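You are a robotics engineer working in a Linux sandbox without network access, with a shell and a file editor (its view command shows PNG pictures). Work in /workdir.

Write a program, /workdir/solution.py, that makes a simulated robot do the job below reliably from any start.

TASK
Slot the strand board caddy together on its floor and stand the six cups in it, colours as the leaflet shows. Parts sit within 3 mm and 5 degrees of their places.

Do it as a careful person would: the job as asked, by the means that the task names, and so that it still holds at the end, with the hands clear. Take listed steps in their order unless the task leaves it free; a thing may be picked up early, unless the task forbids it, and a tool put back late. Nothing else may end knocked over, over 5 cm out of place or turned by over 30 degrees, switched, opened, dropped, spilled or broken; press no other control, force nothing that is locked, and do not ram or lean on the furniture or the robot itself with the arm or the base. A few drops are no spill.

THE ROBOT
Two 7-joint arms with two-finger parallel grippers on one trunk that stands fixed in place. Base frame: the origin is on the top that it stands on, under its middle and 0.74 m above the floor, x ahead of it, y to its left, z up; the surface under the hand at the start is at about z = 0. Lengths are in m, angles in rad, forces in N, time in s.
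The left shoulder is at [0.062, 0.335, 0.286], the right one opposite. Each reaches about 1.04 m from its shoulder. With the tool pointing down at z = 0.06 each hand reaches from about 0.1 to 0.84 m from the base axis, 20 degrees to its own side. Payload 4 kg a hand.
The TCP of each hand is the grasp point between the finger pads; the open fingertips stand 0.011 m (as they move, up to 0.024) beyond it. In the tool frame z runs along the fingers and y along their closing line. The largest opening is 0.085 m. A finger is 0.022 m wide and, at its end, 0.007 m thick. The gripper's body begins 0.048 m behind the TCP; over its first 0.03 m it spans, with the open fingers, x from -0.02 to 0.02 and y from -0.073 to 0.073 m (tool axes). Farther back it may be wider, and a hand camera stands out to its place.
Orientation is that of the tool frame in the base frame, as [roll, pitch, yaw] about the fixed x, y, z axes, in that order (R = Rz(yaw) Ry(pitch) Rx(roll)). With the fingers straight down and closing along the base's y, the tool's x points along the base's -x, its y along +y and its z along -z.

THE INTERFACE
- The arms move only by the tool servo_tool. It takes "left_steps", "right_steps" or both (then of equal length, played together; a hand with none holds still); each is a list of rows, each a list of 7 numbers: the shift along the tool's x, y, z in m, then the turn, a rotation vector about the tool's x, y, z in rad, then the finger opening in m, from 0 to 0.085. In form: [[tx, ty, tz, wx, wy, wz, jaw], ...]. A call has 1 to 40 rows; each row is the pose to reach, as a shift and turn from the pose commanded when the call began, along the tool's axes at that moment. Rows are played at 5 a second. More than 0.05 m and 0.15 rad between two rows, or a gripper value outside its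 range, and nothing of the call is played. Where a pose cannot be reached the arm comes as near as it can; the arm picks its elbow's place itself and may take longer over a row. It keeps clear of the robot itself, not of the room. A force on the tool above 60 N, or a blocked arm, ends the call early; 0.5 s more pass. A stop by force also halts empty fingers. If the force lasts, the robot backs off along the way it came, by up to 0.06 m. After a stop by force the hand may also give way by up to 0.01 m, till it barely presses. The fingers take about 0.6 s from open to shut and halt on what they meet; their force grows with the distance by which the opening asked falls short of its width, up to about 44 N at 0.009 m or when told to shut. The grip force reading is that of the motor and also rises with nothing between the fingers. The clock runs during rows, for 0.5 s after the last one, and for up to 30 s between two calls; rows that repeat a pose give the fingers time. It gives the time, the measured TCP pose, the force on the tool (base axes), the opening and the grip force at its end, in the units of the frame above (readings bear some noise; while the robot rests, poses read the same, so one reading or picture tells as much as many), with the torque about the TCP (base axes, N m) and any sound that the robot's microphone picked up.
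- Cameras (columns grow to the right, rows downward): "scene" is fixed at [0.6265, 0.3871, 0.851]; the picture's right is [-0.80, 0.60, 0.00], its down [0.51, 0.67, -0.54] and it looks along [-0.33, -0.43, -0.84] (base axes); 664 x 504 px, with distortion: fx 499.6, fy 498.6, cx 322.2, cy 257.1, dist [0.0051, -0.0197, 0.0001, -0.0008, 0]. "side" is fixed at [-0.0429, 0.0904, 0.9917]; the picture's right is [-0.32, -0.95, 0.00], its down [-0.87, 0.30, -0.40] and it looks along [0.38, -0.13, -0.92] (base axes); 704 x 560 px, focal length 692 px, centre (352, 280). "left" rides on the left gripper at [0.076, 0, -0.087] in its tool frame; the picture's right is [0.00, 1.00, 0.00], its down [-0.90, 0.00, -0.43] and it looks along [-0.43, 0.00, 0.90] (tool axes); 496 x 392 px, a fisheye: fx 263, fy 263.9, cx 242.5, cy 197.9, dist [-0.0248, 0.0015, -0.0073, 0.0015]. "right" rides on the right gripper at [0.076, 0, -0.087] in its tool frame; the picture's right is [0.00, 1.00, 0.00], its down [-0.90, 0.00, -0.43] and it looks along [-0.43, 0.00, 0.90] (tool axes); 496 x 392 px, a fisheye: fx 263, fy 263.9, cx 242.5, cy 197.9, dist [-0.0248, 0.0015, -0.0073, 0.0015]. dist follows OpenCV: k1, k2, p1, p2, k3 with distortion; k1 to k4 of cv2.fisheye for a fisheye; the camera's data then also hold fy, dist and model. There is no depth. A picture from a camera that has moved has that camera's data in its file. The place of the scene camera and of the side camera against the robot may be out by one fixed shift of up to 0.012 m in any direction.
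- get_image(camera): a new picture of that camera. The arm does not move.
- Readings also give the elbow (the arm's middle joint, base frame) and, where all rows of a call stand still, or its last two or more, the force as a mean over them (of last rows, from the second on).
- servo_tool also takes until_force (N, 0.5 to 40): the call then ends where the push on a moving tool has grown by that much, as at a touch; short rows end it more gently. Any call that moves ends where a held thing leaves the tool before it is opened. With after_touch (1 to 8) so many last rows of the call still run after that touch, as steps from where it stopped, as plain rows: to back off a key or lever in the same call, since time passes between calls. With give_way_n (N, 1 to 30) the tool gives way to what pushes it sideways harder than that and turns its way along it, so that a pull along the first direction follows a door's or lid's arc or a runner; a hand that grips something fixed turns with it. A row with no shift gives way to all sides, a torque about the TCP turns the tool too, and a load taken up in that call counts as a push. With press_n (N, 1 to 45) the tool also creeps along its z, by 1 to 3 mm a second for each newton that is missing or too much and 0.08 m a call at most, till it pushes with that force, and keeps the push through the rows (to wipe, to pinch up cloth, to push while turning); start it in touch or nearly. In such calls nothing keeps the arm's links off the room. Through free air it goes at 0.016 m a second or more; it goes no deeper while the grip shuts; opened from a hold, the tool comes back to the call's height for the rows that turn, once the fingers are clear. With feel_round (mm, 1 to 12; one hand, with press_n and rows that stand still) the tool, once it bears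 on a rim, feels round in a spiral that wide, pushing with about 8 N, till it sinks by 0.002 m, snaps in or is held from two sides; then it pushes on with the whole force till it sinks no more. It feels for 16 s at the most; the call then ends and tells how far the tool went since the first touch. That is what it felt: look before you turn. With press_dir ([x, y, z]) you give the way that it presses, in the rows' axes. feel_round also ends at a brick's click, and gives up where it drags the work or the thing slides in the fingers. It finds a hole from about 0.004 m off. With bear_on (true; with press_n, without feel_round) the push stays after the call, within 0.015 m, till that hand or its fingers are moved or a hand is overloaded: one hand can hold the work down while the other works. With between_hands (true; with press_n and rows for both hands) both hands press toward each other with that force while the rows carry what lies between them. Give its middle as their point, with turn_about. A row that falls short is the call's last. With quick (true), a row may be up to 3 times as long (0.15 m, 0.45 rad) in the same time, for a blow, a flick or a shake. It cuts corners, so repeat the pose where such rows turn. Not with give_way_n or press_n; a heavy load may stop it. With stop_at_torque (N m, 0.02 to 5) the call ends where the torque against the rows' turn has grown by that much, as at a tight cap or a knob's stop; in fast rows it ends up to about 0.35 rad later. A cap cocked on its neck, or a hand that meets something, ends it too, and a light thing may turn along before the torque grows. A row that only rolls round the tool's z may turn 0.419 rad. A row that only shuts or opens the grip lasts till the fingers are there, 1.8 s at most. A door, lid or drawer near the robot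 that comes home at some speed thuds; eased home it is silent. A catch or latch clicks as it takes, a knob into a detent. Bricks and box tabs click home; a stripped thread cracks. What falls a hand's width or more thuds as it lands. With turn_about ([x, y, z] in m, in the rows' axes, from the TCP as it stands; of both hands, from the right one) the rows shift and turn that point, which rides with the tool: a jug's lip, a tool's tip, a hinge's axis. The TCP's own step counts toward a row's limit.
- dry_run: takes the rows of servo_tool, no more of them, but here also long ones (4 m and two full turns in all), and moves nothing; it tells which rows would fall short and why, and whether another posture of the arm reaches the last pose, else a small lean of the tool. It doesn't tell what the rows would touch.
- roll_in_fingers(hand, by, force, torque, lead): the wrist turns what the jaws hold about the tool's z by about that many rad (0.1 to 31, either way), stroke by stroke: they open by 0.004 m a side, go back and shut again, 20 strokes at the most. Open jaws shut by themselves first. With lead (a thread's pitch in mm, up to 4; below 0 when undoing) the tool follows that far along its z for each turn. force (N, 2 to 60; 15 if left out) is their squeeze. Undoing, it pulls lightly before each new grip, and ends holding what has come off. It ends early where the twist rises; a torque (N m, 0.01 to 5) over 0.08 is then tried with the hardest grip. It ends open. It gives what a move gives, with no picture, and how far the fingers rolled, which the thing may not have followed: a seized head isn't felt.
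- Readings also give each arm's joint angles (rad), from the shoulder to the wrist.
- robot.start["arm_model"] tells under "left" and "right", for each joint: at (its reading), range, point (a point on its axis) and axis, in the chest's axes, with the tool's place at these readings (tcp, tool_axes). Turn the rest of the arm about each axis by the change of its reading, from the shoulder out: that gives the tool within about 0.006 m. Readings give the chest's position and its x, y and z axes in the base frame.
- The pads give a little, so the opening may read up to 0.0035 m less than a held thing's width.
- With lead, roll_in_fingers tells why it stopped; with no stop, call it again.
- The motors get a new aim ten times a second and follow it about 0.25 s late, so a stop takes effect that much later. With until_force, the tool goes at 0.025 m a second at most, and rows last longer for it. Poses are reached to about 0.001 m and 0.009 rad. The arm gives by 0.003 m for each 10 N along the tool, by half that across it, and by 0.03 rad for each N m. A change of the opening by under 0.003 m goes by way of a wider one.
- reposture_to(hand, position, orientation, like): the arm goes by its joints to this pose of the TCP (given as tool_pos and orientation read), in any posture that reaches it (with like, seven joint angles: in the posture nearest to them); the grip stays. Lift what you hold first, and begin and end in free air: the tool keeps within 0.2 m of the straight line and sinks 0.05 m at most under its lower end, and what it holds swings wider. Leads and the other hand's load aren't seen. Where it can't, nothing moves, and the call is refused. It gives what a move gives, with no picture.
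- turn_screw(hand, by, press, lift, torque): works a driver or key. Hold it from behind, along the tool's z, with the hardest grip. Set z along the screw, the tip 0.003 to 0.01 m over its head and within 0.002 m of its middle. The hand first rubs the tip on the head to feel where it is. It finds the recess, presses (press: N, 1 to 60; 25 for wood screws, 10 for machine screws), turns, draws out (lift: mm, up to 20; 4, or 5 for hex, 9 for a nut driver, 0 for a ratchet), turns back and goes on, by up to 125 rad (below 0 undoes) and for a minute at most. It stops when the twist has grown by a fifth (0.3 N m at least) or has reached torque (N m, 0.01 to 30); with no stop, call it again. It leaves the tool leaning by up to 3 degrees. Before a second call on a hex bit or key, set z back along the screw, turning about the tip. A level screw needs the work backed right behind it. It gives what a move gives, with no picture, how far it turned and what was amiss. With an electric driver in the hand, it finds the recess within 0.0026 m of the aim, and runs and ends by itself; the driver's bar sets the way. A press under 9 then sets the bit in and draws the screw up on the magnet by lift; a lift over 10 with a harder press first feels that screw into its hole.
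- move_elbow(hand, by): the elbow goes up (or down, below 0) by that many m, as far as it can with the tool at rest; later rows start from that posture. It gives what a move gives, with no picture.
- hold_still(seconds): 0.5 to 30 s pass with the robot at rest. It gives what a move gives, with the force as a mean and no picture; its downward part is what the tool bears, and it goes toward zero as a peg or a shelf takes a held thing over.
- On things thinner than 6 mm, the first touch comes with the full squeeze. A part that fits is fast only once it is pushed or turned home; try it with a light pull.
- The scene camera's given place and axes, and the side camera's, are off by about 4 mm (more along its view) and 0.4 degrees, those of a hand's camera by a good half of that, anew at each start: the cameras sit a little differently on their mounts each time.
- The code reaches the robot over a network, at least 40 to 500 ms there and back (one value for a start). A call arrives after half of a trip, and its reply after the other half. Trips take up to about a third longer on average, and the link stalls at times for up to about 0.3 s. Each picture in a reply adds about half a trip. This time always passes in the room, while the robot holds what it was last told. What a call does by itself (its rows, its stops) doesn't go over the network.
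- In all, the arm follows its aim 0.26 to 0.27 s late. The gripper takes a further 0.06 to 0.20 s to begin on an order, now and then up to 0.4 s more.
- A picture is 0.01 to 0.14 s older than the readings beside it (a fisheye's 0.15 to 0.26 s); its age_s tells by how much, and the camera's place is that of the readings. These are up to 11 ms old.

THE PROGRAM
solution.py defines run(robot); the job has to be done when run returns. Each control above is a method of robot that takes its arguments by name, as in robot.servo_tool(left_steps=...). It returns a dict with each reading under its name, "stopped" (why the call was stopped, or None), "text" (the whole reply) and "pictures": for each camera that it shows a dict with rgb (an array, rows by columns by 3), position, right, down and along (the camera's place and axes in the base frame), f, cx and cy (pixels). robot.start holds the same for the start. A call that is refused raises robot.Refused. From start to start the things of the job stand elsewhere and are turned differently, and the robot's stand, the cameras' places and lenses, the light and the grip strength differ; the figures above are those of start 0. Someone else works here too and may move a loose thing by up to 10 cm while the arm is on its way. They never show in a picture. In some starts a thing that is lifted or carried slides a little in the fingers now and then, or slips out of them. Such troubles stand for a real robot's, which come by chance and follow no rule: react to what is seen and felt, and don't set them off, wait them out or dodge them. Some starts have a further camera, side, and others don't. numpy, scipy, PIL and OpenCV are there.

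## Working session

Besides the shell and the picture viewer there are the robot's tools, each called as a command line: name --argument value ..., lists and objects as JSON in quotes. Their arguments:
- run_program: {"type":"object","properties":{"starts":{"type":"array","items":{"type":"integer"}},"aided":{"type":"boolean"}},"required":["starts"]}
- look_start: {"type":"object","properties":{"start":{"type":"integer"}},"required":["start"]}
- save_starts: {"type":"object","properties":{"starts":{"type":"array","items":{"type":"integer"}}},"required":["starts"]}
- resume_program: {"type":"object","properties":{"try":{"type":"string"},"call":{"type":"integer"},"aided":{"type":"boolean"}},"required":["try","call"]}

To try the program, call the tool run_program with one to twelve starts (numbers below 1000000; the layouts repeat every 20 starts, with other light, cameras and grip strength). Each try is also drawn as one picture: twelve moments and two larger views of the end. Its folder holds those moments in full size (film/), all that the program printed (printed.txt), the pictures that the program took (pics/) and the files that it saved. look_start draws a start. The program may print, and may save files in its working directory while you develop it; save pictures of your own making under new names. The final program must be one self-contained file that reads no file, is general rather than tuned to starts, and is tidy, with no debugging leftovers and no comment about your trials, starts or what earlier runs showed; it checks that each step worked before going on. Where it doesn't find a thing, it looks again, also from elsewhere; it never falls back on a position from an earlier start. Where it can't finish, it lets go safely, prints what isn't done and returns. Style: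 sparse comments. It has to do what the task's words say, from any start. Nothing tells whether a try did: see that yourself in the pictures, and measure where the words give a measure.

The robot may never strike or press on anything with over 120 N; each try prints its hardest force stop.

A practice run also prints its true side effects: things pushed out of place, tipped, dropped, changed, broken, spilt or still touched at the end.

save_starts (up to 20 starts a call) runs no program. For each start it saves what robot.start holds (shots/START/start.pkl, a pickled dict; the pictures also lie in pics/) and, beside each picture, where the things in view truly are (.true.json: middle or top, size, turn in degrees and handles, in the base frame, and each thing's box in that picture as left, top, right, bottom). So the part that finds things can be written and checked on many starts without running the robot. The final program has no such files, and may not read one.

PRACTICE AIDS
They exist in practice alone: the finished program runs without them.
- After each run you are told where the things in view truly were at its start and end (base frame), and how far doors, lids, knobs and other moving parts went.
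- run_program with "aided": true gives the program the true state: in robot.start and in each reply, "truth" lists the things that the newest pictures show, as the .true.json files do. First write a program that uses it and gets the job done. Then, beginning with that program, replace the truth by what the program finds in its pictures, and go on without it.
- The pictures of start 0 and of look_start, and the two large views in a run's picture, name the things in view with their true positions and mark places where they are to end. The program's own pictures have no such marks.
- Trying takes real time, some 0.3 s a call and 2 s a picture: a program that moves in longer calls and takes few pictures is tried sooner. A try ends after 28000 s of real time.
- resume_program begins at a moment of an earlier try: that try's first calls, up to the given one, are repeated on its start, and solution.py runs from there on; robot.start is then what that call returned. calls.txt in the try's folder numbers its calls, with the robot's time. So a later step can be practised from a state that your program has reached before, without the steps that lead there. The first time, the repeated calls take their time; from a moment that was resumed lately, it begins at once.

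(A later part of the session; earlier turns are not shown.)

```bash
cd /workdir && ls && cat build.sh && wc -l src/*.py && cat src/a_geom.py
```

```text
base.py
build.sh
dev_tail.py
dv.py
pics
runs
shots
show_truth.py
solution.py
src
start0
t1.py
t2.py
t3.py
t4.py
t5.py
t6.py
t7.py
v
vis.py
#!/bin/bash
cd /workdir; cat src/*.py > solution.py; for f in "$@"; do cat $f >> solution.py; done
  282 src/a_geom.py
  220 src/b_vision.py
  180 src/d_motion.py
  105 src/e_driver.py
  787 total
"""Slot the strand board caddy together and stand the six cups in it."""
import itertools

import cv2
import numpy as np
from scipy.spatial import ConvexHull
from scipy.spatial.transform import Rotation

# The kit, in metres.
PITCH, THICK, WALL = 0.063, 0.009, 0.044
FLOOR_TOP, RACK_TOP, RACK_FOOT, RACK_PITCH = 0.012, 0.022, 0.006, 0.036
TAB, CUP_HALF, CUP_TOP, CUP_TAPER = 0.011, 0.026, 0.062, 0.95
RACK_ORDER = ('side', 'cross', 'cross', 'side', 'cross', 'cross', 'handle')
COLOURS = ('red', 'yellow', 'blue')


class Trouble(Exception):
    """A step did not work out."""


# ---------------------------------------------------------------- frames

def frame(p=(0, 0, 0), turn=(0, 0, 0)):
    T = np.eye(4)
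    T[:3, :3] = Rotation.from_rotvec(turn).as_matrix()
    T[:3, 3] = p
    return T


def flat(x, y, yaw, z=0.0):
    return frame((x, y, z), (0, 0, yaw))


def shift(x=0.0, y=0.0, z=0.0):
    return frame((x, y, z))


def inv(T):
    out = np.eye(4)
    out[:3, :3] = T[:3, :3].T
    out[:3, 3] = -T[:3, :3].T @ T[:3, 3]
    return out


def apply(T, points):
    return np.asarray(points) @ T[:3, :3].T + T[:3, 3]


def twist(T):
    return np.r_[T[:3, 3], Rotation.from_matrix(T[:3, :3]).as_rotvec()]


def apart(A, B):
    d = twist(inv(A) @ B)
    return np.linalg.norm(d[:3]), np.linalg.norm(d[3:])


def heading(T):
    return np.arctan2(T[1, 0], T[0, 0])


def wrap(angle):
    return (angle + np.pi) % (2 * np.pi) - np.pi


def unit(v):
    return v / (np.linalg.norm(v, axis=-1, keepdims=True) + 1e-12)


DOWN = frame(turn=(np.pi, 0, 0))
HALF_TURN = flat(0, 0, np.pi)


def pointing_down(p, yaw, pitch=0.0):
    return flat(p[0], p[1], yaw, p[2]) @ DOWN @ frame(turn=(0, pitch, 0))


# ---------------------------------------------------------------- shapes

def box(x0, x1, y0, y1, z0, z1):
    return np.array(list(itertools.product((x0, x1), (y0, y1), (z0, z1))), float)


def prism(outline, half):
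    return np.array([(x, y, z) for x, z in outline for y in (-half, half)], float)


def half_spaces(solids):
    out = []
    for corners in solids:
        planes = np.unique(ConvexHull(corners).equations.round(7), axis=0)
        out.append(planes[np.arange(8) % len(planes)])
    return np.array(out)


def rim_points(solids, step):
    """Points along the edges of convex solids, and across their faces."""
    out = []
    for corners in solids:
        hull = ConvexHull(corners)
        pairs = {tuple(sorted(p)) for s in hull.simplices for p in itertools.combinations(s, 2)}
        for i, j in pairs:
            n = int(np.linalg.norm(corners[i] - corners[j]) / step) + 2
            out.append(np.linspace(corners[i], corners[j], n))
    points = np.vstack(out)
    return points[np.unique((points / (0.5 * step)).round(), axis=0, return_index=True)[1]]


def rounded(corners):
    """Outline through (x, z, radius) corners."""
    out = []
    for i, (x, z, r) in enumerate(corners):
        c = np.array([x, z])
        a = c + r * unit(np.array(corners[i - 1][:2]) - c)
        b = c + r * unit(np.array(corners[(i + 1) % len(corners)][:2]) - c)
        out += [(1 - t) ** 2 * a + 2 * t * (1 - t) * c + t * t * b for t in (0, .33, .67, 1)] if r else [c]
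    return np.array(out)


def mirrored(half):
    return half + [(-x, z, r) for x, z, r in half[::-1]]


def ring_edges(lower, upper, hole=False):
    """Edges (start, end, normal, normal) of the solid between two like outlines."""
    axis = unit(np.mean(upper - lower, axis=0))
    step = np.roll(lower, -1, axis=0) - lower
    turn = np.sign(np.cross(lower, step).sum(axis=0) @ axis) * (-1 if hole else 1)
    sides = turn * unit(np.cross(step, upper - lower))
    edges = []
    for i in range(len(lower)):
        j = (i + 1) % len(lower)
        if np.linalg.norm(step[i]) > 0.004:
            edges += [(lower[i], lower[j], -axis, sides[i]), (upper[i], upper[j], axis, sides[i])]
        if turn * np.cross(step[i - 1], step[i]) @ axis > 0:
            edges.append((lower[i], upper[i], sides[i - 1], sides[i]))
    return edges


def level_ring(outline, z0, z1, hole=False, taper=1.0):
    return ring_edges(np.array([(x * taper, y * taper, z0) for x, y in outline]),
                      np.array([(x, y, z1) for x, y in outline]), hole)


def rectangle(x, y, hx, hy, r=0.0):
    return rounded([(x - hx, y - hy, r), (x + hx, y - hy, r), (x + hx, y + hy, r), (x - hx, y + hy, r)])


class Shape:
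    def __init__(self, solids, edges=(), step=0.003):
        self.corners = np.vstack(solids)
        self.planes = half_spaces(solids)
        self.skin = rim_points(solids, 0.008) if edges else None
        samples = []
        for a, b, n1, n2 in edges:
            length = np.linalg.norm(b - a)
            spare = min(0.0015, 0.2 * length) / length
            for t in np.linspace(spare, 1 - spare, max(4, int(length / step))):
                samples.append((a + t * (b - a), unit(b - a), n1, n2))
        self.samples = np.array(samples)


def board_shape(half_outline, blocks, hole=None):
    """Blocks are convex outlines that fill the board's half; those off the middle are mirrored."""
    edges = []
    for outline, inner in ((rounded(mirrored(half_outline)), False), (hole, True)):
        if outline is not None:
            faces = prism(outline, THICK / 2)
            edges += ring_edges(faces[0::2], faces[1::2], inner)
    blocks = blocks + [[(-x, z) for x, z in b] for b in blocks if min(x for x, _ in b) > 0]
    return Shape([prism(b, THICK / 2) for b in blocks], edges)


def notch(x, mouth, foot, way):
    return [(x - way * 0.005, mouth, 0.0025), (x - way * 0.005, foot, 0),
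            (x + way * 0.005, foot, 0), (x + way * 0.005, mouth, 0.0025)]


def block(x0, x1, root, end, cut0=0.0, cut1=0.0):
    way = np.sign(end - root)
    return [(x0, root), (x0, end - way * cut0), (x0 + cut0, end), (x1 - cut1, end), (x1, end - way * cut1), (x1, root)]


def kit_shapes():
    mid, near, far, c = WALL / 2, PITCH / 2, 1.5 * PITCH, 0.002
    side = board_shape(
        [(0.048, 0, 0), (0.048, -TAB, c), (0.078, -TAB, c), (0.078, 0, 0), (0.113, 0, 0), (0.113, WALL, 0.005)]
        + notch(far, WALL, mid, -1) + notch(near, WALL, mid, -1),
        [block(-0.113, 0.113, 0, mid), block(0.048, 0.078, 0, -TAB), block(-0.0265, 0.0265, mid, WALL, c, c),
         block(0.0365, 0.0895, mid, WALL, c, c), block(0.0995, 0.113, mid, WALL, c, 0.004)])
    cross = board_shape(
        notch(PITCH, 0, mid, 1) + [(0.0815, 0, 0), (0.0815, WALL, 0.005), (0.005, WALL, 0.0025), (0.005, mid, 0)],
        [block(0.005, 0.0815, mid, WALL, c, 0.004), block(-0.058, 0.058, mid, 0), block(0.068, 0.0815, mid, 0)])
    handle = board_shape(
        notch(near, 0, mid, 1) + notch(far, 0, mid, 1)
        + [(0.113, 0, 0), (0.113, WALL, 0.005), (0.0875, WALL, 0.005), (0.057, 0.12, 0.009)],
        [block(-0.113, 0.113, mid, WALL, 0.004, 0.004), block(-0.0265, 0.0265, mid, 0), block(0.0365, 0.0895, mid, 0),
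         block(0.0995, 0.113, mid, 0), [(-0.0875, WALL), (0.0875, WALL), (0.0755, 0.074), (-0.0755, 0.074)],
         [(0.041, 0.074), (0.0755, 0.074), (0.065, 0.1), (0.041, 0.1)],
         [(-0.065, 0.1), (0.065, 0.1), (0.06, 0.113), (0.05, 0.12), (-0.05, 0.12), (-0.06, 0.113)]],
        rectangle(0, 0.087, 0.041, 0.013, 0.01))
    edges = level_ring(rectangle(0, 0, 0.117, 0.085), -FLOOR_TOP, 0)
    for x, y in itertools.product((-PITCH, PITCH), repeat=2):
        edges += [e for e in level_ring(rectangle(x, y, 0.0153, 0.0047), -FLOOR_TOP, 0, True) if e[2][2] > 0.9]
    floor = Shape([box(-0.117, 0.117, *y, -FLOOR_TOP, 0) for y in ((-0.085, -0.0677), (-0.0583, 0.0583), (0.0677, 0.085))]
                  + [box(*x, -0.07, 0.07, -FLOOR_TOP, 0) for x in ((-0.117, -0.0783), (-0.0477, 0.0477), (0.0783, 0.117))],
                  edges)
    rack = Shape([box(-0.122, 0.122, -0.126, 0.126, 0, RACK_TOP)], level_ring(rectangle(0, 0, 0.122, 0.126), 0, RACK_TOP))
    h = CUP_HALF
    solid = box(-h, h, -h, h, 0, CUP_TOP)
    solid[::2, :2] *= CUP_TAPER
    cup = Shape([solid], level_ring(rectangle(0, 0, h, h, 0.004), 0, CUP_TOP, taper=CUP_TAPER), 0.002)
    leaflet = Shape([np.array([(x, y, z) for x in (-0.21, 0.21) for y, z in ((0, 0), (0.193, 0.265), (0.193, 0))])])
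    return dict(side=side, cross=cross, handle=handle, floor=floor, rack=rack, cup=cup, leaflet=leaflet)


SHAPES = kit_shapes()


class Body:
    """A thing of the kit. With a parent, its pose is given in the parent's frame."""

    def __init__(self, kind, pose, parent=None, colour='wood'):
        self.kind, self.shape, self.colour = kind, SHAPES[kind], colour
        self.local, self.parent = pose, parent

    @property
    def pose(self):
        return self.local if self.parent is None else self.parent.pose @ self.local

    def put(self, pose, parent=None):
        self.parent = parent
        self.local = pose if parent is None else inv(parent.pose) @ pose

    def __str__(self):
        return f'{self.colour} cup' if self.kind == 'cup' else self.kind + ' board' * (self.kind in RACK_ORDER)


def placed_planes(planes, T):
    normals = planes[..., :3] @ T[:3, :3].T
    return np.concatenate([normals, (planes[..., 3] - normals @ T[:3, 3])[..., None]], axis=-1)


def rack_slot(index, kind):
    return shift(0, (index - 3) * RACK_PITCH, RACK_FOOT + TAB * (kind == 'side'))


# ---------------------------------------------------------------- gripper

CAMERA_AT = np.array([0.076, 0, -0.087])
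CAMERA_LEAN = 0.445


def tip_reach(jaw):
    return np.interp(jaw, (0, 0.02, 0.054, 0.085), (0.0245, 0.024, 0.0195, 0.011))


def gripper_solids(jaw):
    h, tip = jaw / 2, tip_reach(jaw)
    wide, rear = np.interp(jaw, (0, 0.02, 0.054, 0.085), (0.063, 0.065, 0.067, 0.066)), -0.066 - 0.2 * jaw
    solids = [box(-0.02, 0.02, -0.042, 0.042, -0.097, -0.048), box(-0.038, 0.038, -0.038, 0.038, -0.145, -0.097),
              box(-0.058, -0.03, -0.024, 0.024, -0.118, -0.077), box(0.038, 0.094, -0.016, 0.016, -0.115, -0.073),
              box(0.03, 0.092, -0.046, 0.046, -0.168, -0.138)]
    for s in (-1, 1):
        knuckle = [(h + 0.002, tip - 0.037), (h + 0.015, tip - 0.037), (h + 0.03, tip - 0.045),
                   (wide, rear), (0.04, -0.09), (0.012, -0.06)]
        solids += [box(-0.011, 0.011, s * h, s * (h + 0.007), tip - 0.038, tip),
                   box(-0.011, 0.011, s * (h + 0.007), s * (h + 0.0135), tip - 0.038, tip - 0.007),
                   np.array([(x, s * y, z) for y, z in knuckle for x in (-0.0195, 0.0195)])]
    return solids


_GRIPPERS = {}


def gripper(jaw):
    """Half spaces and skin points of the gripper in the tool frame."""
    key = round(jaw / 0.002)
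    if key not in _GRIPPERS:
        solids = gripper_solids(key * 0.002)
        _GRIPPERS[key] = half_spaces(solids), np.vstack([rim_points(solids[:5], 0.014), rim_points(solids[5:], 0.008)])
    return _GRIPPERS[key]
```

```bash
cd /workdir && cat src/b_vision.py
```

```text
# ---------------------------------------------------------------- pictures

PLANAR = np.array([0.03, 0.03, 0, 0, 0, 0.3])
FIXED = np.zeros(6)
MOUNT_PLAY = np.array([0.003, 0.003, 0.003, 0.005, 0.005, 0.005])
CONTRAST = {'lit': (1, 0, 0), 'wood': (2.2, -1.7, -0.5), 'red': (1, -1, 0),
            'yellow': (0.6, 0.4, -1.1), 'blue': (-1, -0.3, 1.2)}


class Mount:
    """How a camera really sits against its given place."""

    def __init__(self):
        self.local = np.eye(4)
        self.fitted = False


class View:
    def __init__(self, picture, mount, hand=None, jaw=0.085):
        self.data, self.mount, self.hand, self.jaw = picture, mount, hand, jaw
        self.rgb = np.ascontiguousarray(picture['rgb'][..., :3]).astype(np.float32)
        axes = np.array([picture[k] for k in ('right', 'down', 'along')], float).T
        self.given = frame(picture['position'], Rotation.from_matrix(axes).as_rotvec())
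        self.focal = np.array([picture['f'], picture.get('fy', picture['f'])], float)
        self.centre = np.array([picture['cx'], picture['cy']], float)
        self.dist = np.r_[picture.get('dist', []), np.zeros(5)]
        self.fisheye = picture.get('model') == 'fisheye'
        self.size = np.array(self.rgb.shape[1::-1])
        self._classes = None

    @property
    def pose(self):
        return self.given @ self.mount.local

    def lens(self, p):
        x, y, z, k = p[..., 0], p[..., 1], p[..., 2], self.dist
        if self.fisheye:
            r = np.hypot(x, y) + 1e-12
            t = np.minimum(np.arctan2(r, z), 1.45)
            s = t * t
            gain = t * (1 + s * (k[0] + s * (k[1] + s * (k[2] + s * k[3])))) / r
            u, v = x * gain, y * gain
        else:
            u, v = x / np.maximum(z, 1e-3), y / np.maximum(z, 1e-3)
            s = np.minimum(u * u + v * v, 1.0)
            gain = 1 + s * (k[0] + s * (k[1] + s * k[4]))
            u, v = (u * gain + 2 * k[2] * u * v + k[3] * (s + 2 * u * u),
                    v * gain + 2 * k[3] * u * v + k[2] * (s + 2 * v * v))
        return np.stack([u, v], axis=-1) * self.focal + self.centre

    def project(self, points):
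        return self.lens(apply(inv(self.pose), points))

    def on_plane(self, pixel, z):
        goal = (np.asarray(pixel, float) - self.centre) / self.focal
        ray = np.r_[goal, 1.0]
        for _ in range(30):
            ray[:2] += goal - (self.lens(ray) - self.centre) / self.focal
        T = self.pose
        ray = T[:3, :3] @ ray
        return T[:3, 3] + ray * (z - T[2, 3]) / min(ray[2], -0.05)

    def inside(self, uv, margin=3):
        ok = np.all((uv > margin) & (uv < self.size - 1 - margin), axis=-1)
        return ok & (np.linalg.norm(uv - self.centre, axis=-1) < 1.0 * self.focal[0] - margin) if self.fisheye else ok

    def sample(self, image, uv):
        grid = np.clip(uv.reshape(len(uv), -1, 2), -9, 9999).astype(np.float32)
        out = cv2.remap(image, grid[..., 0], grid[..., 1], cv2.INTER_LINEAR)
        return out.reshape(uv.shape[:-1] + image.shape[2:])

    def own_hand(self):
        if self.hand is None:
            return np.zeros((0, 8, 4))
        planes = np.delete(gripper(self.jaw)[0], 3, axis=0)
        return placed_planes(planes - [0, 0, 0, 0.0015], self.hand)


def first_hits(eye, points, planes):
    """For rays from the eye (0) through the points (1): where each first meets a solid, which, and on what face."""
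    if not len(planes):
        return np.full(len(points), np.inf), np.zeros(len(points), int), np.zeros((len(points), 3))
    rate = ((points - eye) @ planes[..., :3].reshape(-1, 3).T).reshape(len(points), -1, 8)
    rate[np.abs(rate) < 1e-12] = 1e-12
    t = -(planes[..., :3] @ eye + planes[..., 3]) / rate
    entries = np.where(rate < 0, t, -np.inf)
    enter, leave = entries.max(axis=2), np.where(rate > 0, t, np.inf).min(axis=2)
    enter = np.where((enter < leave) & (enter > 0), enter, np.inf)
    which, rows = enter.argmin(axis=1), np.arange(len(points))
    return enter[rows, which], which, planes[which, entries[rows, which].argmax(axis=1), :3]


def visible_edges(view, body, scene):
    """Edge samples of a body that the view should show: place, tangent, outward way, and which contrast."""
    T, eye = body.pose, view.pose[:3, 3]
    local = body.shape.samples
    point = apply(T, local[:, 0])
    n1, n2 = local[:, 2] @ T[:3, :3].T, local[:, 3] @ T[:3, :3].T
    sight = unit(eye - point)
    f1, f2 = (n1 * sight).sum(axis=1), (n2 * sight).sum(axis=1)
    crease = (f1 > 0) & (f2 > 0)
    first = np.where(crease, n1[:, 2] > n2[:, 2], f1 > 0)[:, None]
    seen, other = np.where(first, n1, n2), np.where(first, n2, n1)
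    lit = (seen[:, 2] > 0.8) & (body.colour == 'wood')
    keep = np.where(crease, lit & (other[:, 2] < 0.5), (f1 > 0) | (f2 > 0)) & view.inside(view.project(point), 5)
    local, point, seen, other, lit, crease, sight = (a[keep] for a in (local, point, seen, other, lit, crease, sight))
    tangent = local[:, 1] @ T[:3, :3].T
    out = unit(np.cross(tangent, sight))
    along_face = other - seen * (other * seen).sum(axis=1, keepdims=True)
    out *= np.where((out * along_face).sum(axis=1) > 0, 1, -1)[:, None]
    bodies = [body] + [b for b in scene if b is not body]
    planes = np.concatenate([placed_planes(b.shape.planes, b.pose) for b in bodies] + [view.own_hand()])
    colour = np.concatenate([[b.colour] * len(b.shape.planes) for b in bodies] + [['hand'] * len(view.own_hand())])
    span = np.linalg.norm(eye - point, axis=1)
    pixel = (span / view.focal[0])[:, None]
    front = 1 - 0.005 / span
    keep = first_hits(eye, point + 0.1 * pixel * out, planes)[0] > front
    t, which, face = first_hits(eye, point + np.maximum(2.5 * pixel, 0.0012) * out, planes)
    alike = np.isfinite(t) & (colour[which] == body.colour)
    keep &= ((t > front) | (crease & alike)) & (~alike | (lit & (face[:, 2] < 0.5)))
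    if body.colour == 'wood':
        keep &= ~(np.isfinite(t) & np.isin(colour[which], ('red', 'yellow', 'paper')))
    weights = np.where(lit[:, None], CONTRAST['lit'], CONTRAST[body.colour])
    return local[keep, 0], tangent[keep], out[keep], weights[keep]


def measure_edges(view, body, scene, reach):
    """Look across each expected edge for the real one, up to reach metres away."""
    local, tangent, out, weights = visible_edges(view, body, scene)
    if not len(local):
        return None
    point = apply(body.pose, local)
    uv = view.project(point)
    along = unit(view.project(point + 1e-4 * tangent) - uv)
    across = along[:, ::-1] * [1, -1]
    outward = ((view.project(point + 1e-4 * out) - uv) * across).sum(axis=1) / 1e-4
    across *= np.sign(outward)[:, None]
    span = np.clip(np.abs(outward) * reach, 2.0, 30.0)
    steps = np.arange(-int(span.max()) - 2, int(span.max()) + 2.1, 0.5)
    line = uv[:, None] + steps[:, None] * across[:, None]
    profile = sum(view.sample(view.rgb, line + k * along[:, None]) for k in (-1, 0, 1)) / 3
    profile = np.einsum('nsc,nc->ns', profile, weights)
    drop = (profile[:, :-4] + profile[:, 1:-3] - profile[:, 3:-1] - profile[:, 4:]) / 2
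    steps = steps[2:-2]
    drop *= view.inside(line[:, 2:-2])
    peak = (drop[:, 1:-1] >= drop[:, :-2]) & (drop[:, 1:-1] > drop[:, 2:])
    ratio = np.abs(steps[1:-1]) / span[:, None]
    score = np.where(peak & (ratio <= 1), drop[:, 1:-1] * (1 - 0.5 * ratio ** 2), 0)
    rows, best = np.arange(len(uv)), score.argmax(axis=1) + 1
    a, b, c = drop[rows, best - 1], drop[rows, best], drop[rows, best + 1]
    offset = steps[best] + 0.25 * np.clip((a - c) / np.minimum(a - 2 * b + c, -1e-6), -1, 1)
    weight = np.clip((score.max(axis=1) - 5) / 25, 0, 1)
    return local, uv + offset[:, None] * across, across, weight, span


def lineage(body):
    return [] if body is None else [body] + lineage(getattr(body, 'parent', None))


class Fit:
    """Moves things and camera mounts (free: thing -> play per axis) till their edges lie on those in the views."""

    def __init__(self, views, bodies, scene, free, reaches=(0.006, 0.003, 0.0012, 0.0008)):
        self.free = {thing: np.asarray(play, float) for thing, play in free.items()}
        self.origin = {thing: thing.local for thing in free}
        self.spread = {thing: play.copy() for thing, play in self.free.items()}
        self.found = []
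        for reach in reaches:
            found = [(v, b, measure_edges(v, b, scene, reach)) for v in views for b in bodies]
            self.found = [f for f in found if f[2] is not None]
            for softness in (0.6, 0.35, 0.2, 0.2):
                self.step(softness)

    def residual(self, view, body, edges):
        local, target, across = edges[:3]
        p = apply(inv(view.pose) @ body.pose, local)
        return p, ((view.lens(p) - target) * across).sum(axis=1)

    def step(self, softness):
        things = list(self.free)
        play = np.concatenate([self.free[t] for t in things] + [[0.5]])
        moved = np.concatenate([twist(inv(self.origin[t]) @ t.local) for t in things] + [[0]])
        use = play > 0
        stiff = 1 / np.where(use, play, 1) ** 2
        H, g = np.diag(stiff), stiff * moved
        for view, body, edges in self.found:
            p, r = self.residual(view, body, edges)
            uv = view.lens(p)
            slope = np.stack([((view.lens(p + 1e-5 * e) - uv) * edges[2]).sum(axis=1) / 1e-5 for e in np.eye(3)], axis=1)
            J = np.zeros((len(r), len(play)))
            J[:, -1] = 1
            for i, thing in enumerate(things):
                if thing is view.mount:
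                    J[:, 6 * i:6 * i + 6] = -np.c_[slope, np.cross(p, slope)]
                elif thing in lineage(body):
                    back = inv(thing.pose) @ view.pose
                    way = slope @ back[:3, :3].T
                    J[:, 6 * i:6 * i + 6] = np.c_[way, np.cross(apply(back, p), way)]
            w = edges[3] / (1 + (r / np.maximum(softness * edges[4], 0.5)) ** 2) ** 2 / 0.7 ** 2
            H += (J.T * w) @ J
            g += (J.T * w) @ r
        cover = np.linalg.inv(H[np.ix_(use, use)])
        change, spread = np.zeros(len(play)), np.zeros(len(play))
        change[use], spread[use] = -cover @ g[use], np.sqrt(np.diag(cover))
        for i, thing in enumerate(things):
            thing.local = thing.local @ frame(change[6 * i:6 * i + 3], change[6 * i + 3:6 * i + 6])
            self.spread[thing] = spread[6 * i:6 * i + 6]

    def agreement(self, body=None, view=None):
        """Share of the expected edge samples that lie on an edge in the picture, and how many do."""
        hits = [(np.abs(self.residual(v, b, e)[1]) < 1.0) & (e[3] > 0.15) for v, b, e in self.found
                if body in (None, b) and view in (None, v)]
        hits = np.concatenate(hits) if hits else np.zeros(1, bool)
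        return hits.mean(), int(hits.sum())

    def undo(self):
        for thing, local in self.origin.items():
            thing.local = local
```

```bash
cd /workdir && cat src/d_motion.py src/e_driver.py; cat dv.py dev_tail.py
```

```text
# ---------------------------------------------------------------- arms

HAND_LENGTH = 0.3095
POLE = [((0, 0, 0), (0, 0, 0.02), 0.05), ((-0.09, 0, 0.08), (0.05, 0, 0.08), 0.035),
        ((0, 0, 0.09), (-0.14, 0, 0.57), 0.022), ((-0.14, 0, 0.57), (-0.13, 0, 0.8), 0.03),
        ((-0.11, -0.03, 0.84), (-0.11, 0.03, 0.84), 0.07)]


class Arm:
    def __init__(self, name, start):
        model, chest = start['arm_model'][name], np.array(start['chest position'])
        self.name, self.sign = name, np.sign(-model['axis'][6][2] * model['tool_axes'][2][2])
        self.zero, self.limits = np.array(model['at']), np.array(model['range'])
        self.points, self.axes = np.array(model['point']) + chest, unit(np.array(model['axis']))
        self.home = frame(model['tcp'] + chest, Rotation.from_matrix(np.array(model['tool_axes']).T).as_rotvec())
        self.shoulder = np.r_[self.points[0, :2], self.points[1, 2]]
        self.mount, self.jaw, self.held = Mount(), 0.085, None
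        self.update(start)
        self.aim = self.pose

    def update(self, reply):
        def get(key):
            return np.array(reply[f'{self.name}_{key}'], float)
        self.pose = frame(get('tool_pos'), Rotation.from_euler('xyz', get('orientation')).as_rotvec())
        self.joints, self.force, self.moment = get('joint angles'), get('force'), get('moment')
        self.opening = float(get('opening'))

    def forward(self, q):
        turns = Rotation.from_rotvec(self.axes * (q - self.zero)[:, None]).as_matrix()
        T, points, axes = np.eye(4), np.zeros((7, 3)), np.zeros((7, 3))
        for i in range(7):
            points[i], axes[i] = T[:3, :3] @ self.points[i] + T[:3, 3], T[:3, :3] @ self.axes[i]
            T[:3, :3] = T[:3, :3] @ turns[i]
            T[:3, 3] = points[i] - T[:3, :3] @ self.points[i]
        return T @ self.home, points, axes

    def follow(self, q, goal):
        """The joints after a short move by least joint motion, as the arm makes it; None if out of range."""
        for _ in range(8):
            T, points, axes = self.forward(q)
            error = np.r_[goal[:3, 3] - T[:3, 3], Rotation.from_matrix(goal[:3, :3] @ T[:3, :3].T).as_rotvec()]
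            if np.abs(error).max() < 5e-4:
                room = np.minimum(q - self.limits[:, 0], self.limits[:, 1] - q)
                return q if np.all(room > (0.2, 0.1, 0.2, 0.04, 0.2, 0.08, 0.2)) and q[3] > 0.35 else None
            J = np.vstack([np.cross(axes, T[:3, 3] - points).T, axes.T])
            q = q + J.T @ np.linalg.solve(J @ J.T + 1e-4 * np.eye(6), error)
        return None

    def capsules(self, q):
        """Column, upper arm, forearm, wrist and hand."""
        T, p, _ = self.forward(q)
        return [(self.shoulder * (1, 1, 0), self.shoulder, 0.052), (p[1], p[3], 0.055), (p[3], p[5], 0.05),
                (p[5], apply(T, (0, 0, -0.15)), 0.048), (apply(T, (0.015, 0, -0.15)), apply(T, (0.015, 0, -0.05)), 0.085)]

    def polar(self, T):
        """Wrist radius and bearing from the shoulder, tool height, tool yaw against the bearing, and tool lean."""
        wrist = apply(T, (0, 0, -HAND_LENGTH)) - self.shoulder
        bearing = np.arctan2(wrist[1], wrist[0])
        axis = np.cross((0, 0, -1), T[:3, 2])
        lean = unit(axis) * np.arctan2(np.linalg.norm(axis), -T[2, 2])
        upright = frame(turn=-lean) @ T
        return np.r_[np.hypot(*wrist[:2]), bearing, T[2, 3], wrap(heading(upright) - bearing), (lean @ upright[:3, :3])[:2]]

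    def from_polar(self, radius, bearing, z, yaw, *lean):
        T = flat(0, 0, bearing + yaw) @ DOWN @ frame(turn=(*lean, 0))
        T[:3, 3] = self.shoulder + radius * np.array([np.cos(bearing), np.sin(bearing), 0]) + HAND_LENGTH * T[:3, 2]
        T[2, 3] = z
        return T

    def strain(self, T):
        """A rough cost of a tool pose; infinite where it is out of reach."""
        radius, bearing, _, yaw, *lean = self.polar(T)
        span = np.linalg.norm(apply(T, (0, 0, -HAND_LENGTH)) - self.shoulder)
        if not 0.256 < span < 0.715 or radius < 0.12 or abs(yaw) > 2.85 or abs(bearing) > 2.2:
            return np.inf
        return (max(0, 0.31 - span) / 0.05) ** 2 + (max(0, span - 0.64) / 0.07) ** 2 + (max(0, abs(yaw) - 2.0) / 0.7) ** 2

    @property
    def parked(self):
        return self.from_polar(0.19, -0.1 * np.sign(self.shoulder[1]), 0.82, 0, 0, 1.25)


def raised(T, dz):
    return shift(z=dz) @ T


def blend(A, B):
    turn = twist(inv(A) @ B)
    return lambda f: A @ frame(f * turn[:3], f * turn[3:])


def paced(way, step, turn):
    """Poses along way(0..1), at most step and turn apart, eased in and out."""
    marks = np.linspace(0, 1, 13)
    poses = [way(f) for f in marks]
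    gaps = np.array([apart(a, b) for a, b in zip(poses, poses[1:])])
    effort = np.r_[0, np.cumsum(np.maximum(gaps[:, 0] / step, gaps[:, 1] / turn))]
    if effort[-1] < 1e-3:
        return []
    for n in itertools.count(1):
        pace = np.minimum(1, np.minimum(np.arange(1, n + 1), np.arange(n, 0, -1)) / 2.5)
        if pace.sum() >= effort[-1]:
            return [way(f) for f in np.interp(np.cumsum(pace) / pace.sum(), effort / effort[-1], marks)]


def straight(A, B, step=0.03, turn=0.1):
    return paced(blend(A, B), step, turn)


def segment_gap(points, a, b):
    a, along = np.asarray(a, float), np.subtract(b, a)
    t = np.clip((points - a) @ along / (along @ along), 0, 1)
    return np.linalg.norm(points - a - t[:, None] * along, axis=1)


class Room:
    """What one arm must keep clear of."""

    def __init__(self, bodies, capsules, left_wall, front_wall):
        self.bodies = [(placed_planes(b.shape.planes, b.pose), apply(b.pose, b.shape.corners)) for b in bodies]
        self.bodies = [(planes, c.min(axis=0), c.max(axis=0)) for planes, c in self.bodies]
        self.capsules, self.walls = POLE + capsules, np.array([front_wall, left_wall])

    def gap(self, points, within):
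        best = min(points[:, 2].min() + 0.002, (self.walls - points[:, :2]).min())
        for planes, low, high in self.bodies:
            near = points[np.all((points > low - within) & (points < high + within), axis=1)]
            if len(near):
                best = min(best, (np.einsum('skc,nc->nsk', planes[..., :3], near) + planes[..., 3]).max(axis=2).min())
        return best

    def robot_gap(self, points, own):
        return min(segment_gap(points, a, b).min() - r for a, b, r in self.capsules + own)

    def hand_gap(self, arm, T, jaw, own=()):
        points = apply(T, gripper(jaw)[1])
        column = (arm.shoulder * (1, 1, 0), arm.shoulder, 0.052)
        return min(self.gap(points, 0.02), self.robot_gap(points[::3], [column, *own]) - 0.012)

    def clear(self, arm, q, T, jaw, margin, load=None):
        links = arm.capsules(q)
        for i, (a, b, radius) in enumerate(links[1:4]):
            points = np.linspace(a, b, 12)
            if self.gap(points, 0.08) < radius + 0.012 or self.robot_gap(points, links[:1] if i == 2 else []) < radius + 0.025:
                return False
        if self.hand_gap(arm, T, jaw, links[1:2]) < margin:
            return False
        if load is not None:
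            points = apply(T, load)
            return self.gap(points, 0.02) > margin and self.robot_gap(points, links[:2]) > 0.015
        return True

    def trace(self, arm, q, poses, jaw, margin, load=None):
        """The joints at the end of these poses, or None if one is out of reach or not clear."""
        for T in poses:
            q = arm.follow(q, T)
            if q is None or not self.clear(arm, q, T, jaw, margin, load):
                return None
        return q

    def route(self, arm, q, start, goal, jaw, load=None):
        """The lowest clear way up, across and down: its poses and the joints at its end, or None."""
        step, turn = (0.04, 0.13) if load is None else (0.03, 0.11)
        lowest = max(start[2, 3], goal[2, 3]) if max(start[2, 3], goal[2, 3]) < 0.25 else min(start[2, 3], goal[2, 3])
        for bulge, rise in itertools.product((0, 0.1, -0.1), (0, 0.03, 0.06, 0.1, 0.15, 0.22)):
            over = [raised(T, max(0, lowest + rise - T[2, 3])) for T in (start, goal)]
            a, b = arm.polar(over[0]), arm.polar(over[1])
            a[3] = arm.sign * q[6] + wrap(a[3] - arm.sign * q[6])
            out = np.array([4 * bulge, 0, 0, 0, 0, 0])
            legs = [(straight(start, over[0], step), -0.002),
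                    (paced(lambda f: arm.from_polar(*(a + f * (b - a) + f * (1 - f) * out)), step, turn), 0.009),
                    (straight(over[1], goal, step), 0.002)]
            end = q
            for poses, margin in legs:
                end = None if end is None else self.trace(arm, end, poses, jaw, margin, load)
            if end is not None:
                return [T for poses, _ in legs for T in poses], end
        return None


class Driver:
    """Moves the arms and takes pictures."""

    def __init__(self, robot):
        self.robot = robot
        self.arms = [Arm(name, robot.start) for name in ('left', 'right')]
        self.fixed = {name: Mount() for name in robot.start['pictures'] if name not in ('left', 'right')}
        self.things = []
        self.reply = robot.start

    def other(self, arm):
        return self.arms[1 - self.arms.index(arm)]

    def note(self, reply):
        self.reply = reply
        for arm in self.arms:
            arm.update(reply)
        return reply['stopped']

    def walls(self):
        """The walls stand no nearer than the arms' feet, the rack and the leaflet allow."""
        corners = np.vstack([apply(b.pose, b.shape.corners) for b in self.things] + [(0, 0, 0)])
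        return max(0.435, corners[:, 1].max() + 0.03), max(0.68, corners[:, 0].max() + 0.02)

    def room(self, arm, without=(), other_parked=False):
        other = self.other(arm)
        bodies = [b for b in self.things if b not in without and b is not arm.held]
        capsules = other.capsules(other.park_joints if other_parked else other.joints)
        return Room(bodies, capsules, *self.walls())

    @staticmethod
    def rows(arm, poses):
        back = inv(arm.aim)
        return [[*map(float, twist(back @ T)), float(arm.jaw)] for T in poses]

    def play(self, arm, poses, rest=0, **options):
        """Follow the poses; gives the reason if the arm was stopped."""
        poses = list(poses) or [arm.aim]
        poses += poses[-1:] * rest
        while poses:
            n = next((i for i, T in enumerate(poses[:40]) if apart(arm.aim, T)[1] > 2.9), 40)
            part, poses = poses[:n], poses[n:]
            stopped = self.note(self.robot.servo_tool(**{arm.name + '_steps': self.rows(arm, part)}, **options))
            if stopped and 'lies on the row' in stopped:
                way = [arm.aim] + part
                marks = [blend(a, b)(f) for a, b in zip(way, way[1:]) for f in np.linspace(0, 1, 21)]
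                arm.aim = min(marks, key=lambda T: np.dot(apart(T, arm.pose), (1, 0.02)))
            else:
                arm.aim = arm.pose if stopped else part[-1]
            if stopped:
                return stopped
        return None

    def settle(self, arm, goal):
        """Wait for the arm, and put right what it is off by in free air."""
        for _ in range(4):
            if np.all(np.less(apart(arm.pose, goal), (0.0018, 0.012))):
                return True
            before = arm.pose
            if self.play(arm, [arm.aim], rest=3):
                return False
            if np.all(np.less(apart(arm.pose, before), (0.0004, 0.002))):
                if apart(arm.pose, goal)[0] > 0.03:
                    break
                arm.aim = arm.pose
                if self.play(arm, straight(arm.aim, goal), rest=2):
                    return False
        arm.aim = arm.pose
        return np.all(np.less(apart(arm.pose, goal), (0.003, 0.02)))

    def load(self, arm):
        return None if arm.held is None else apply(arm.held.local, arm.held.shape.skin)

    def travel(self, arm, goal, jaw=None):
        """Go to a pose through free air; False if there is no clear way."""
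        width = arm.opening if arm.held else max(arm.jaw, jaw or 0)
        found = self.room(arm).route(arm, arm.joints, arm.aim, goal, width, self.load(arm))
        if found is None:
            return False
        arm.jaw = jaw or arm.jaw
        stopped = self.play(arm, found[0], rest=2)
        if stopped:
            raise Trouble(f'the {arm.name} arm was stopped on its way: {stopped}')
        return self.settle(arm, goal)

    def set_jaw(self, arm, jaw):
        arm.jaw = jaw
        self.play(arm, [arm.aim], rest=3)

    def view(self, arm):
        picture = self.robot.get_image(camera=arm.name)['pictures'][arm.name]
        return View(picture, arm.mount, arm.pose, arm.opening)

    def fixed_views(self):
        return [View(self.robot.get_image(camera=name)['pictures'][name], mount) for name, mount in self.fixed.items()]

    def prepare_parking(self):
        for arm in self.arms:
            arm.park_joints = Room([], [], 9, 9).route(arm, arm.joints, arm.aim, arm.parked, 0.03)[1]

    def park(self, arm):
        if apart(arm.aim, arm.parked)[0] > 0.02 and not self.travel(arm, arm.parked):
            raise Trouble(f'the {arm.name} arm cannot get out of the way')
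# dev helpers: load the sources and draw fits
import glob, pickle, json, time, sys
exec(''.join(open(f).read() for f in sorted(glob.glob('/workdir/src/*.py'))))
np.set_printoptions(suppress=True, linewidth=200)
def save(p,im): cv2.imwrite(p,np.ascontiguousarray(np.clip(im,0,255).astype(np.uint8)[...,::-1]))
def old_view(path,hand,mount):
    r,l=pickle.load(open(path,'rb')); T=frame(l[hand+'_tool_pos'],Rotation.from_euler('xyz',l[hand+'_orientation']).as_rotvec())
    return View(r['pictures'][hand],mount,T,l[hand+'_opening']),l
def draw(view,fit=None,scale=2,bodies=(),crop=None):
    im=cv2.resize(view.rgb,None,fx=scale,fy=scale,interpolation=cv2.INTER_CUBIC).clip(0,255).astype(np.uint8)
    def dot(p,c): cv2.circle(im,tuple(np.int32(((p+0.5)*scale-0.5)*16).tolist()),16,c,-1,cv2.LINE_AA,4)
    for v,b,e in (fit.found if fit else []):
        if v is not view: continue
        p,r=fit.residual(v,b,e)
        for q,rr,w in zip(v.lens(p),r,e[3]): dot(q,(0,255,0) if abs(rr)<1 and w>0.15 else (255,0,255))
    for b in bodies:
        for q in view.project(apply(b.pose,b.shape.samples[:,0])): dot(np.clip(q,-50,2000),(255,0,0))
    return im if crop is None else im[int(crop[1]*scale):int(crop[3]*scale),int(crop[0]*scale):int(crop[2]*scale)]
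def sheet(p,ims,cols=2):
    h=max(i.shape[0] for i in ims); w=max(i.shape[1] for i in ims)
    ims=[np.pad(i,((0,h-i.shape[0]),(0,w-i.shape[1]),(0,0))) for i in ims]
    while len(ims)%cols: ims.append(np.zeros_like(ims[0]))
    save(p,np.vstack([np.hstack(ims[i:i+cols]) for i in range(0,len(ims),cols)]))
def mm(T): t=twist(T); return np.round(np.r_[t[:3]*1000,t[3:]*1000],1)


# ---- dev only
import pickle as _pk, time as _time
np.set_printoptions(suppress=True, linewidth=200)
def mm(T): t=twist(T); return np.round(np.r_[t[:3]*1000,t[3:]*1000],1)
_n=[0]
def dump(name,obj): _pk.dump(obj,open(name+'.pkl','wb'))
def pack(v): return dict(pic=v.data,hand=v.hand,jaw=v.jaw,mount=v.mount.local)
```

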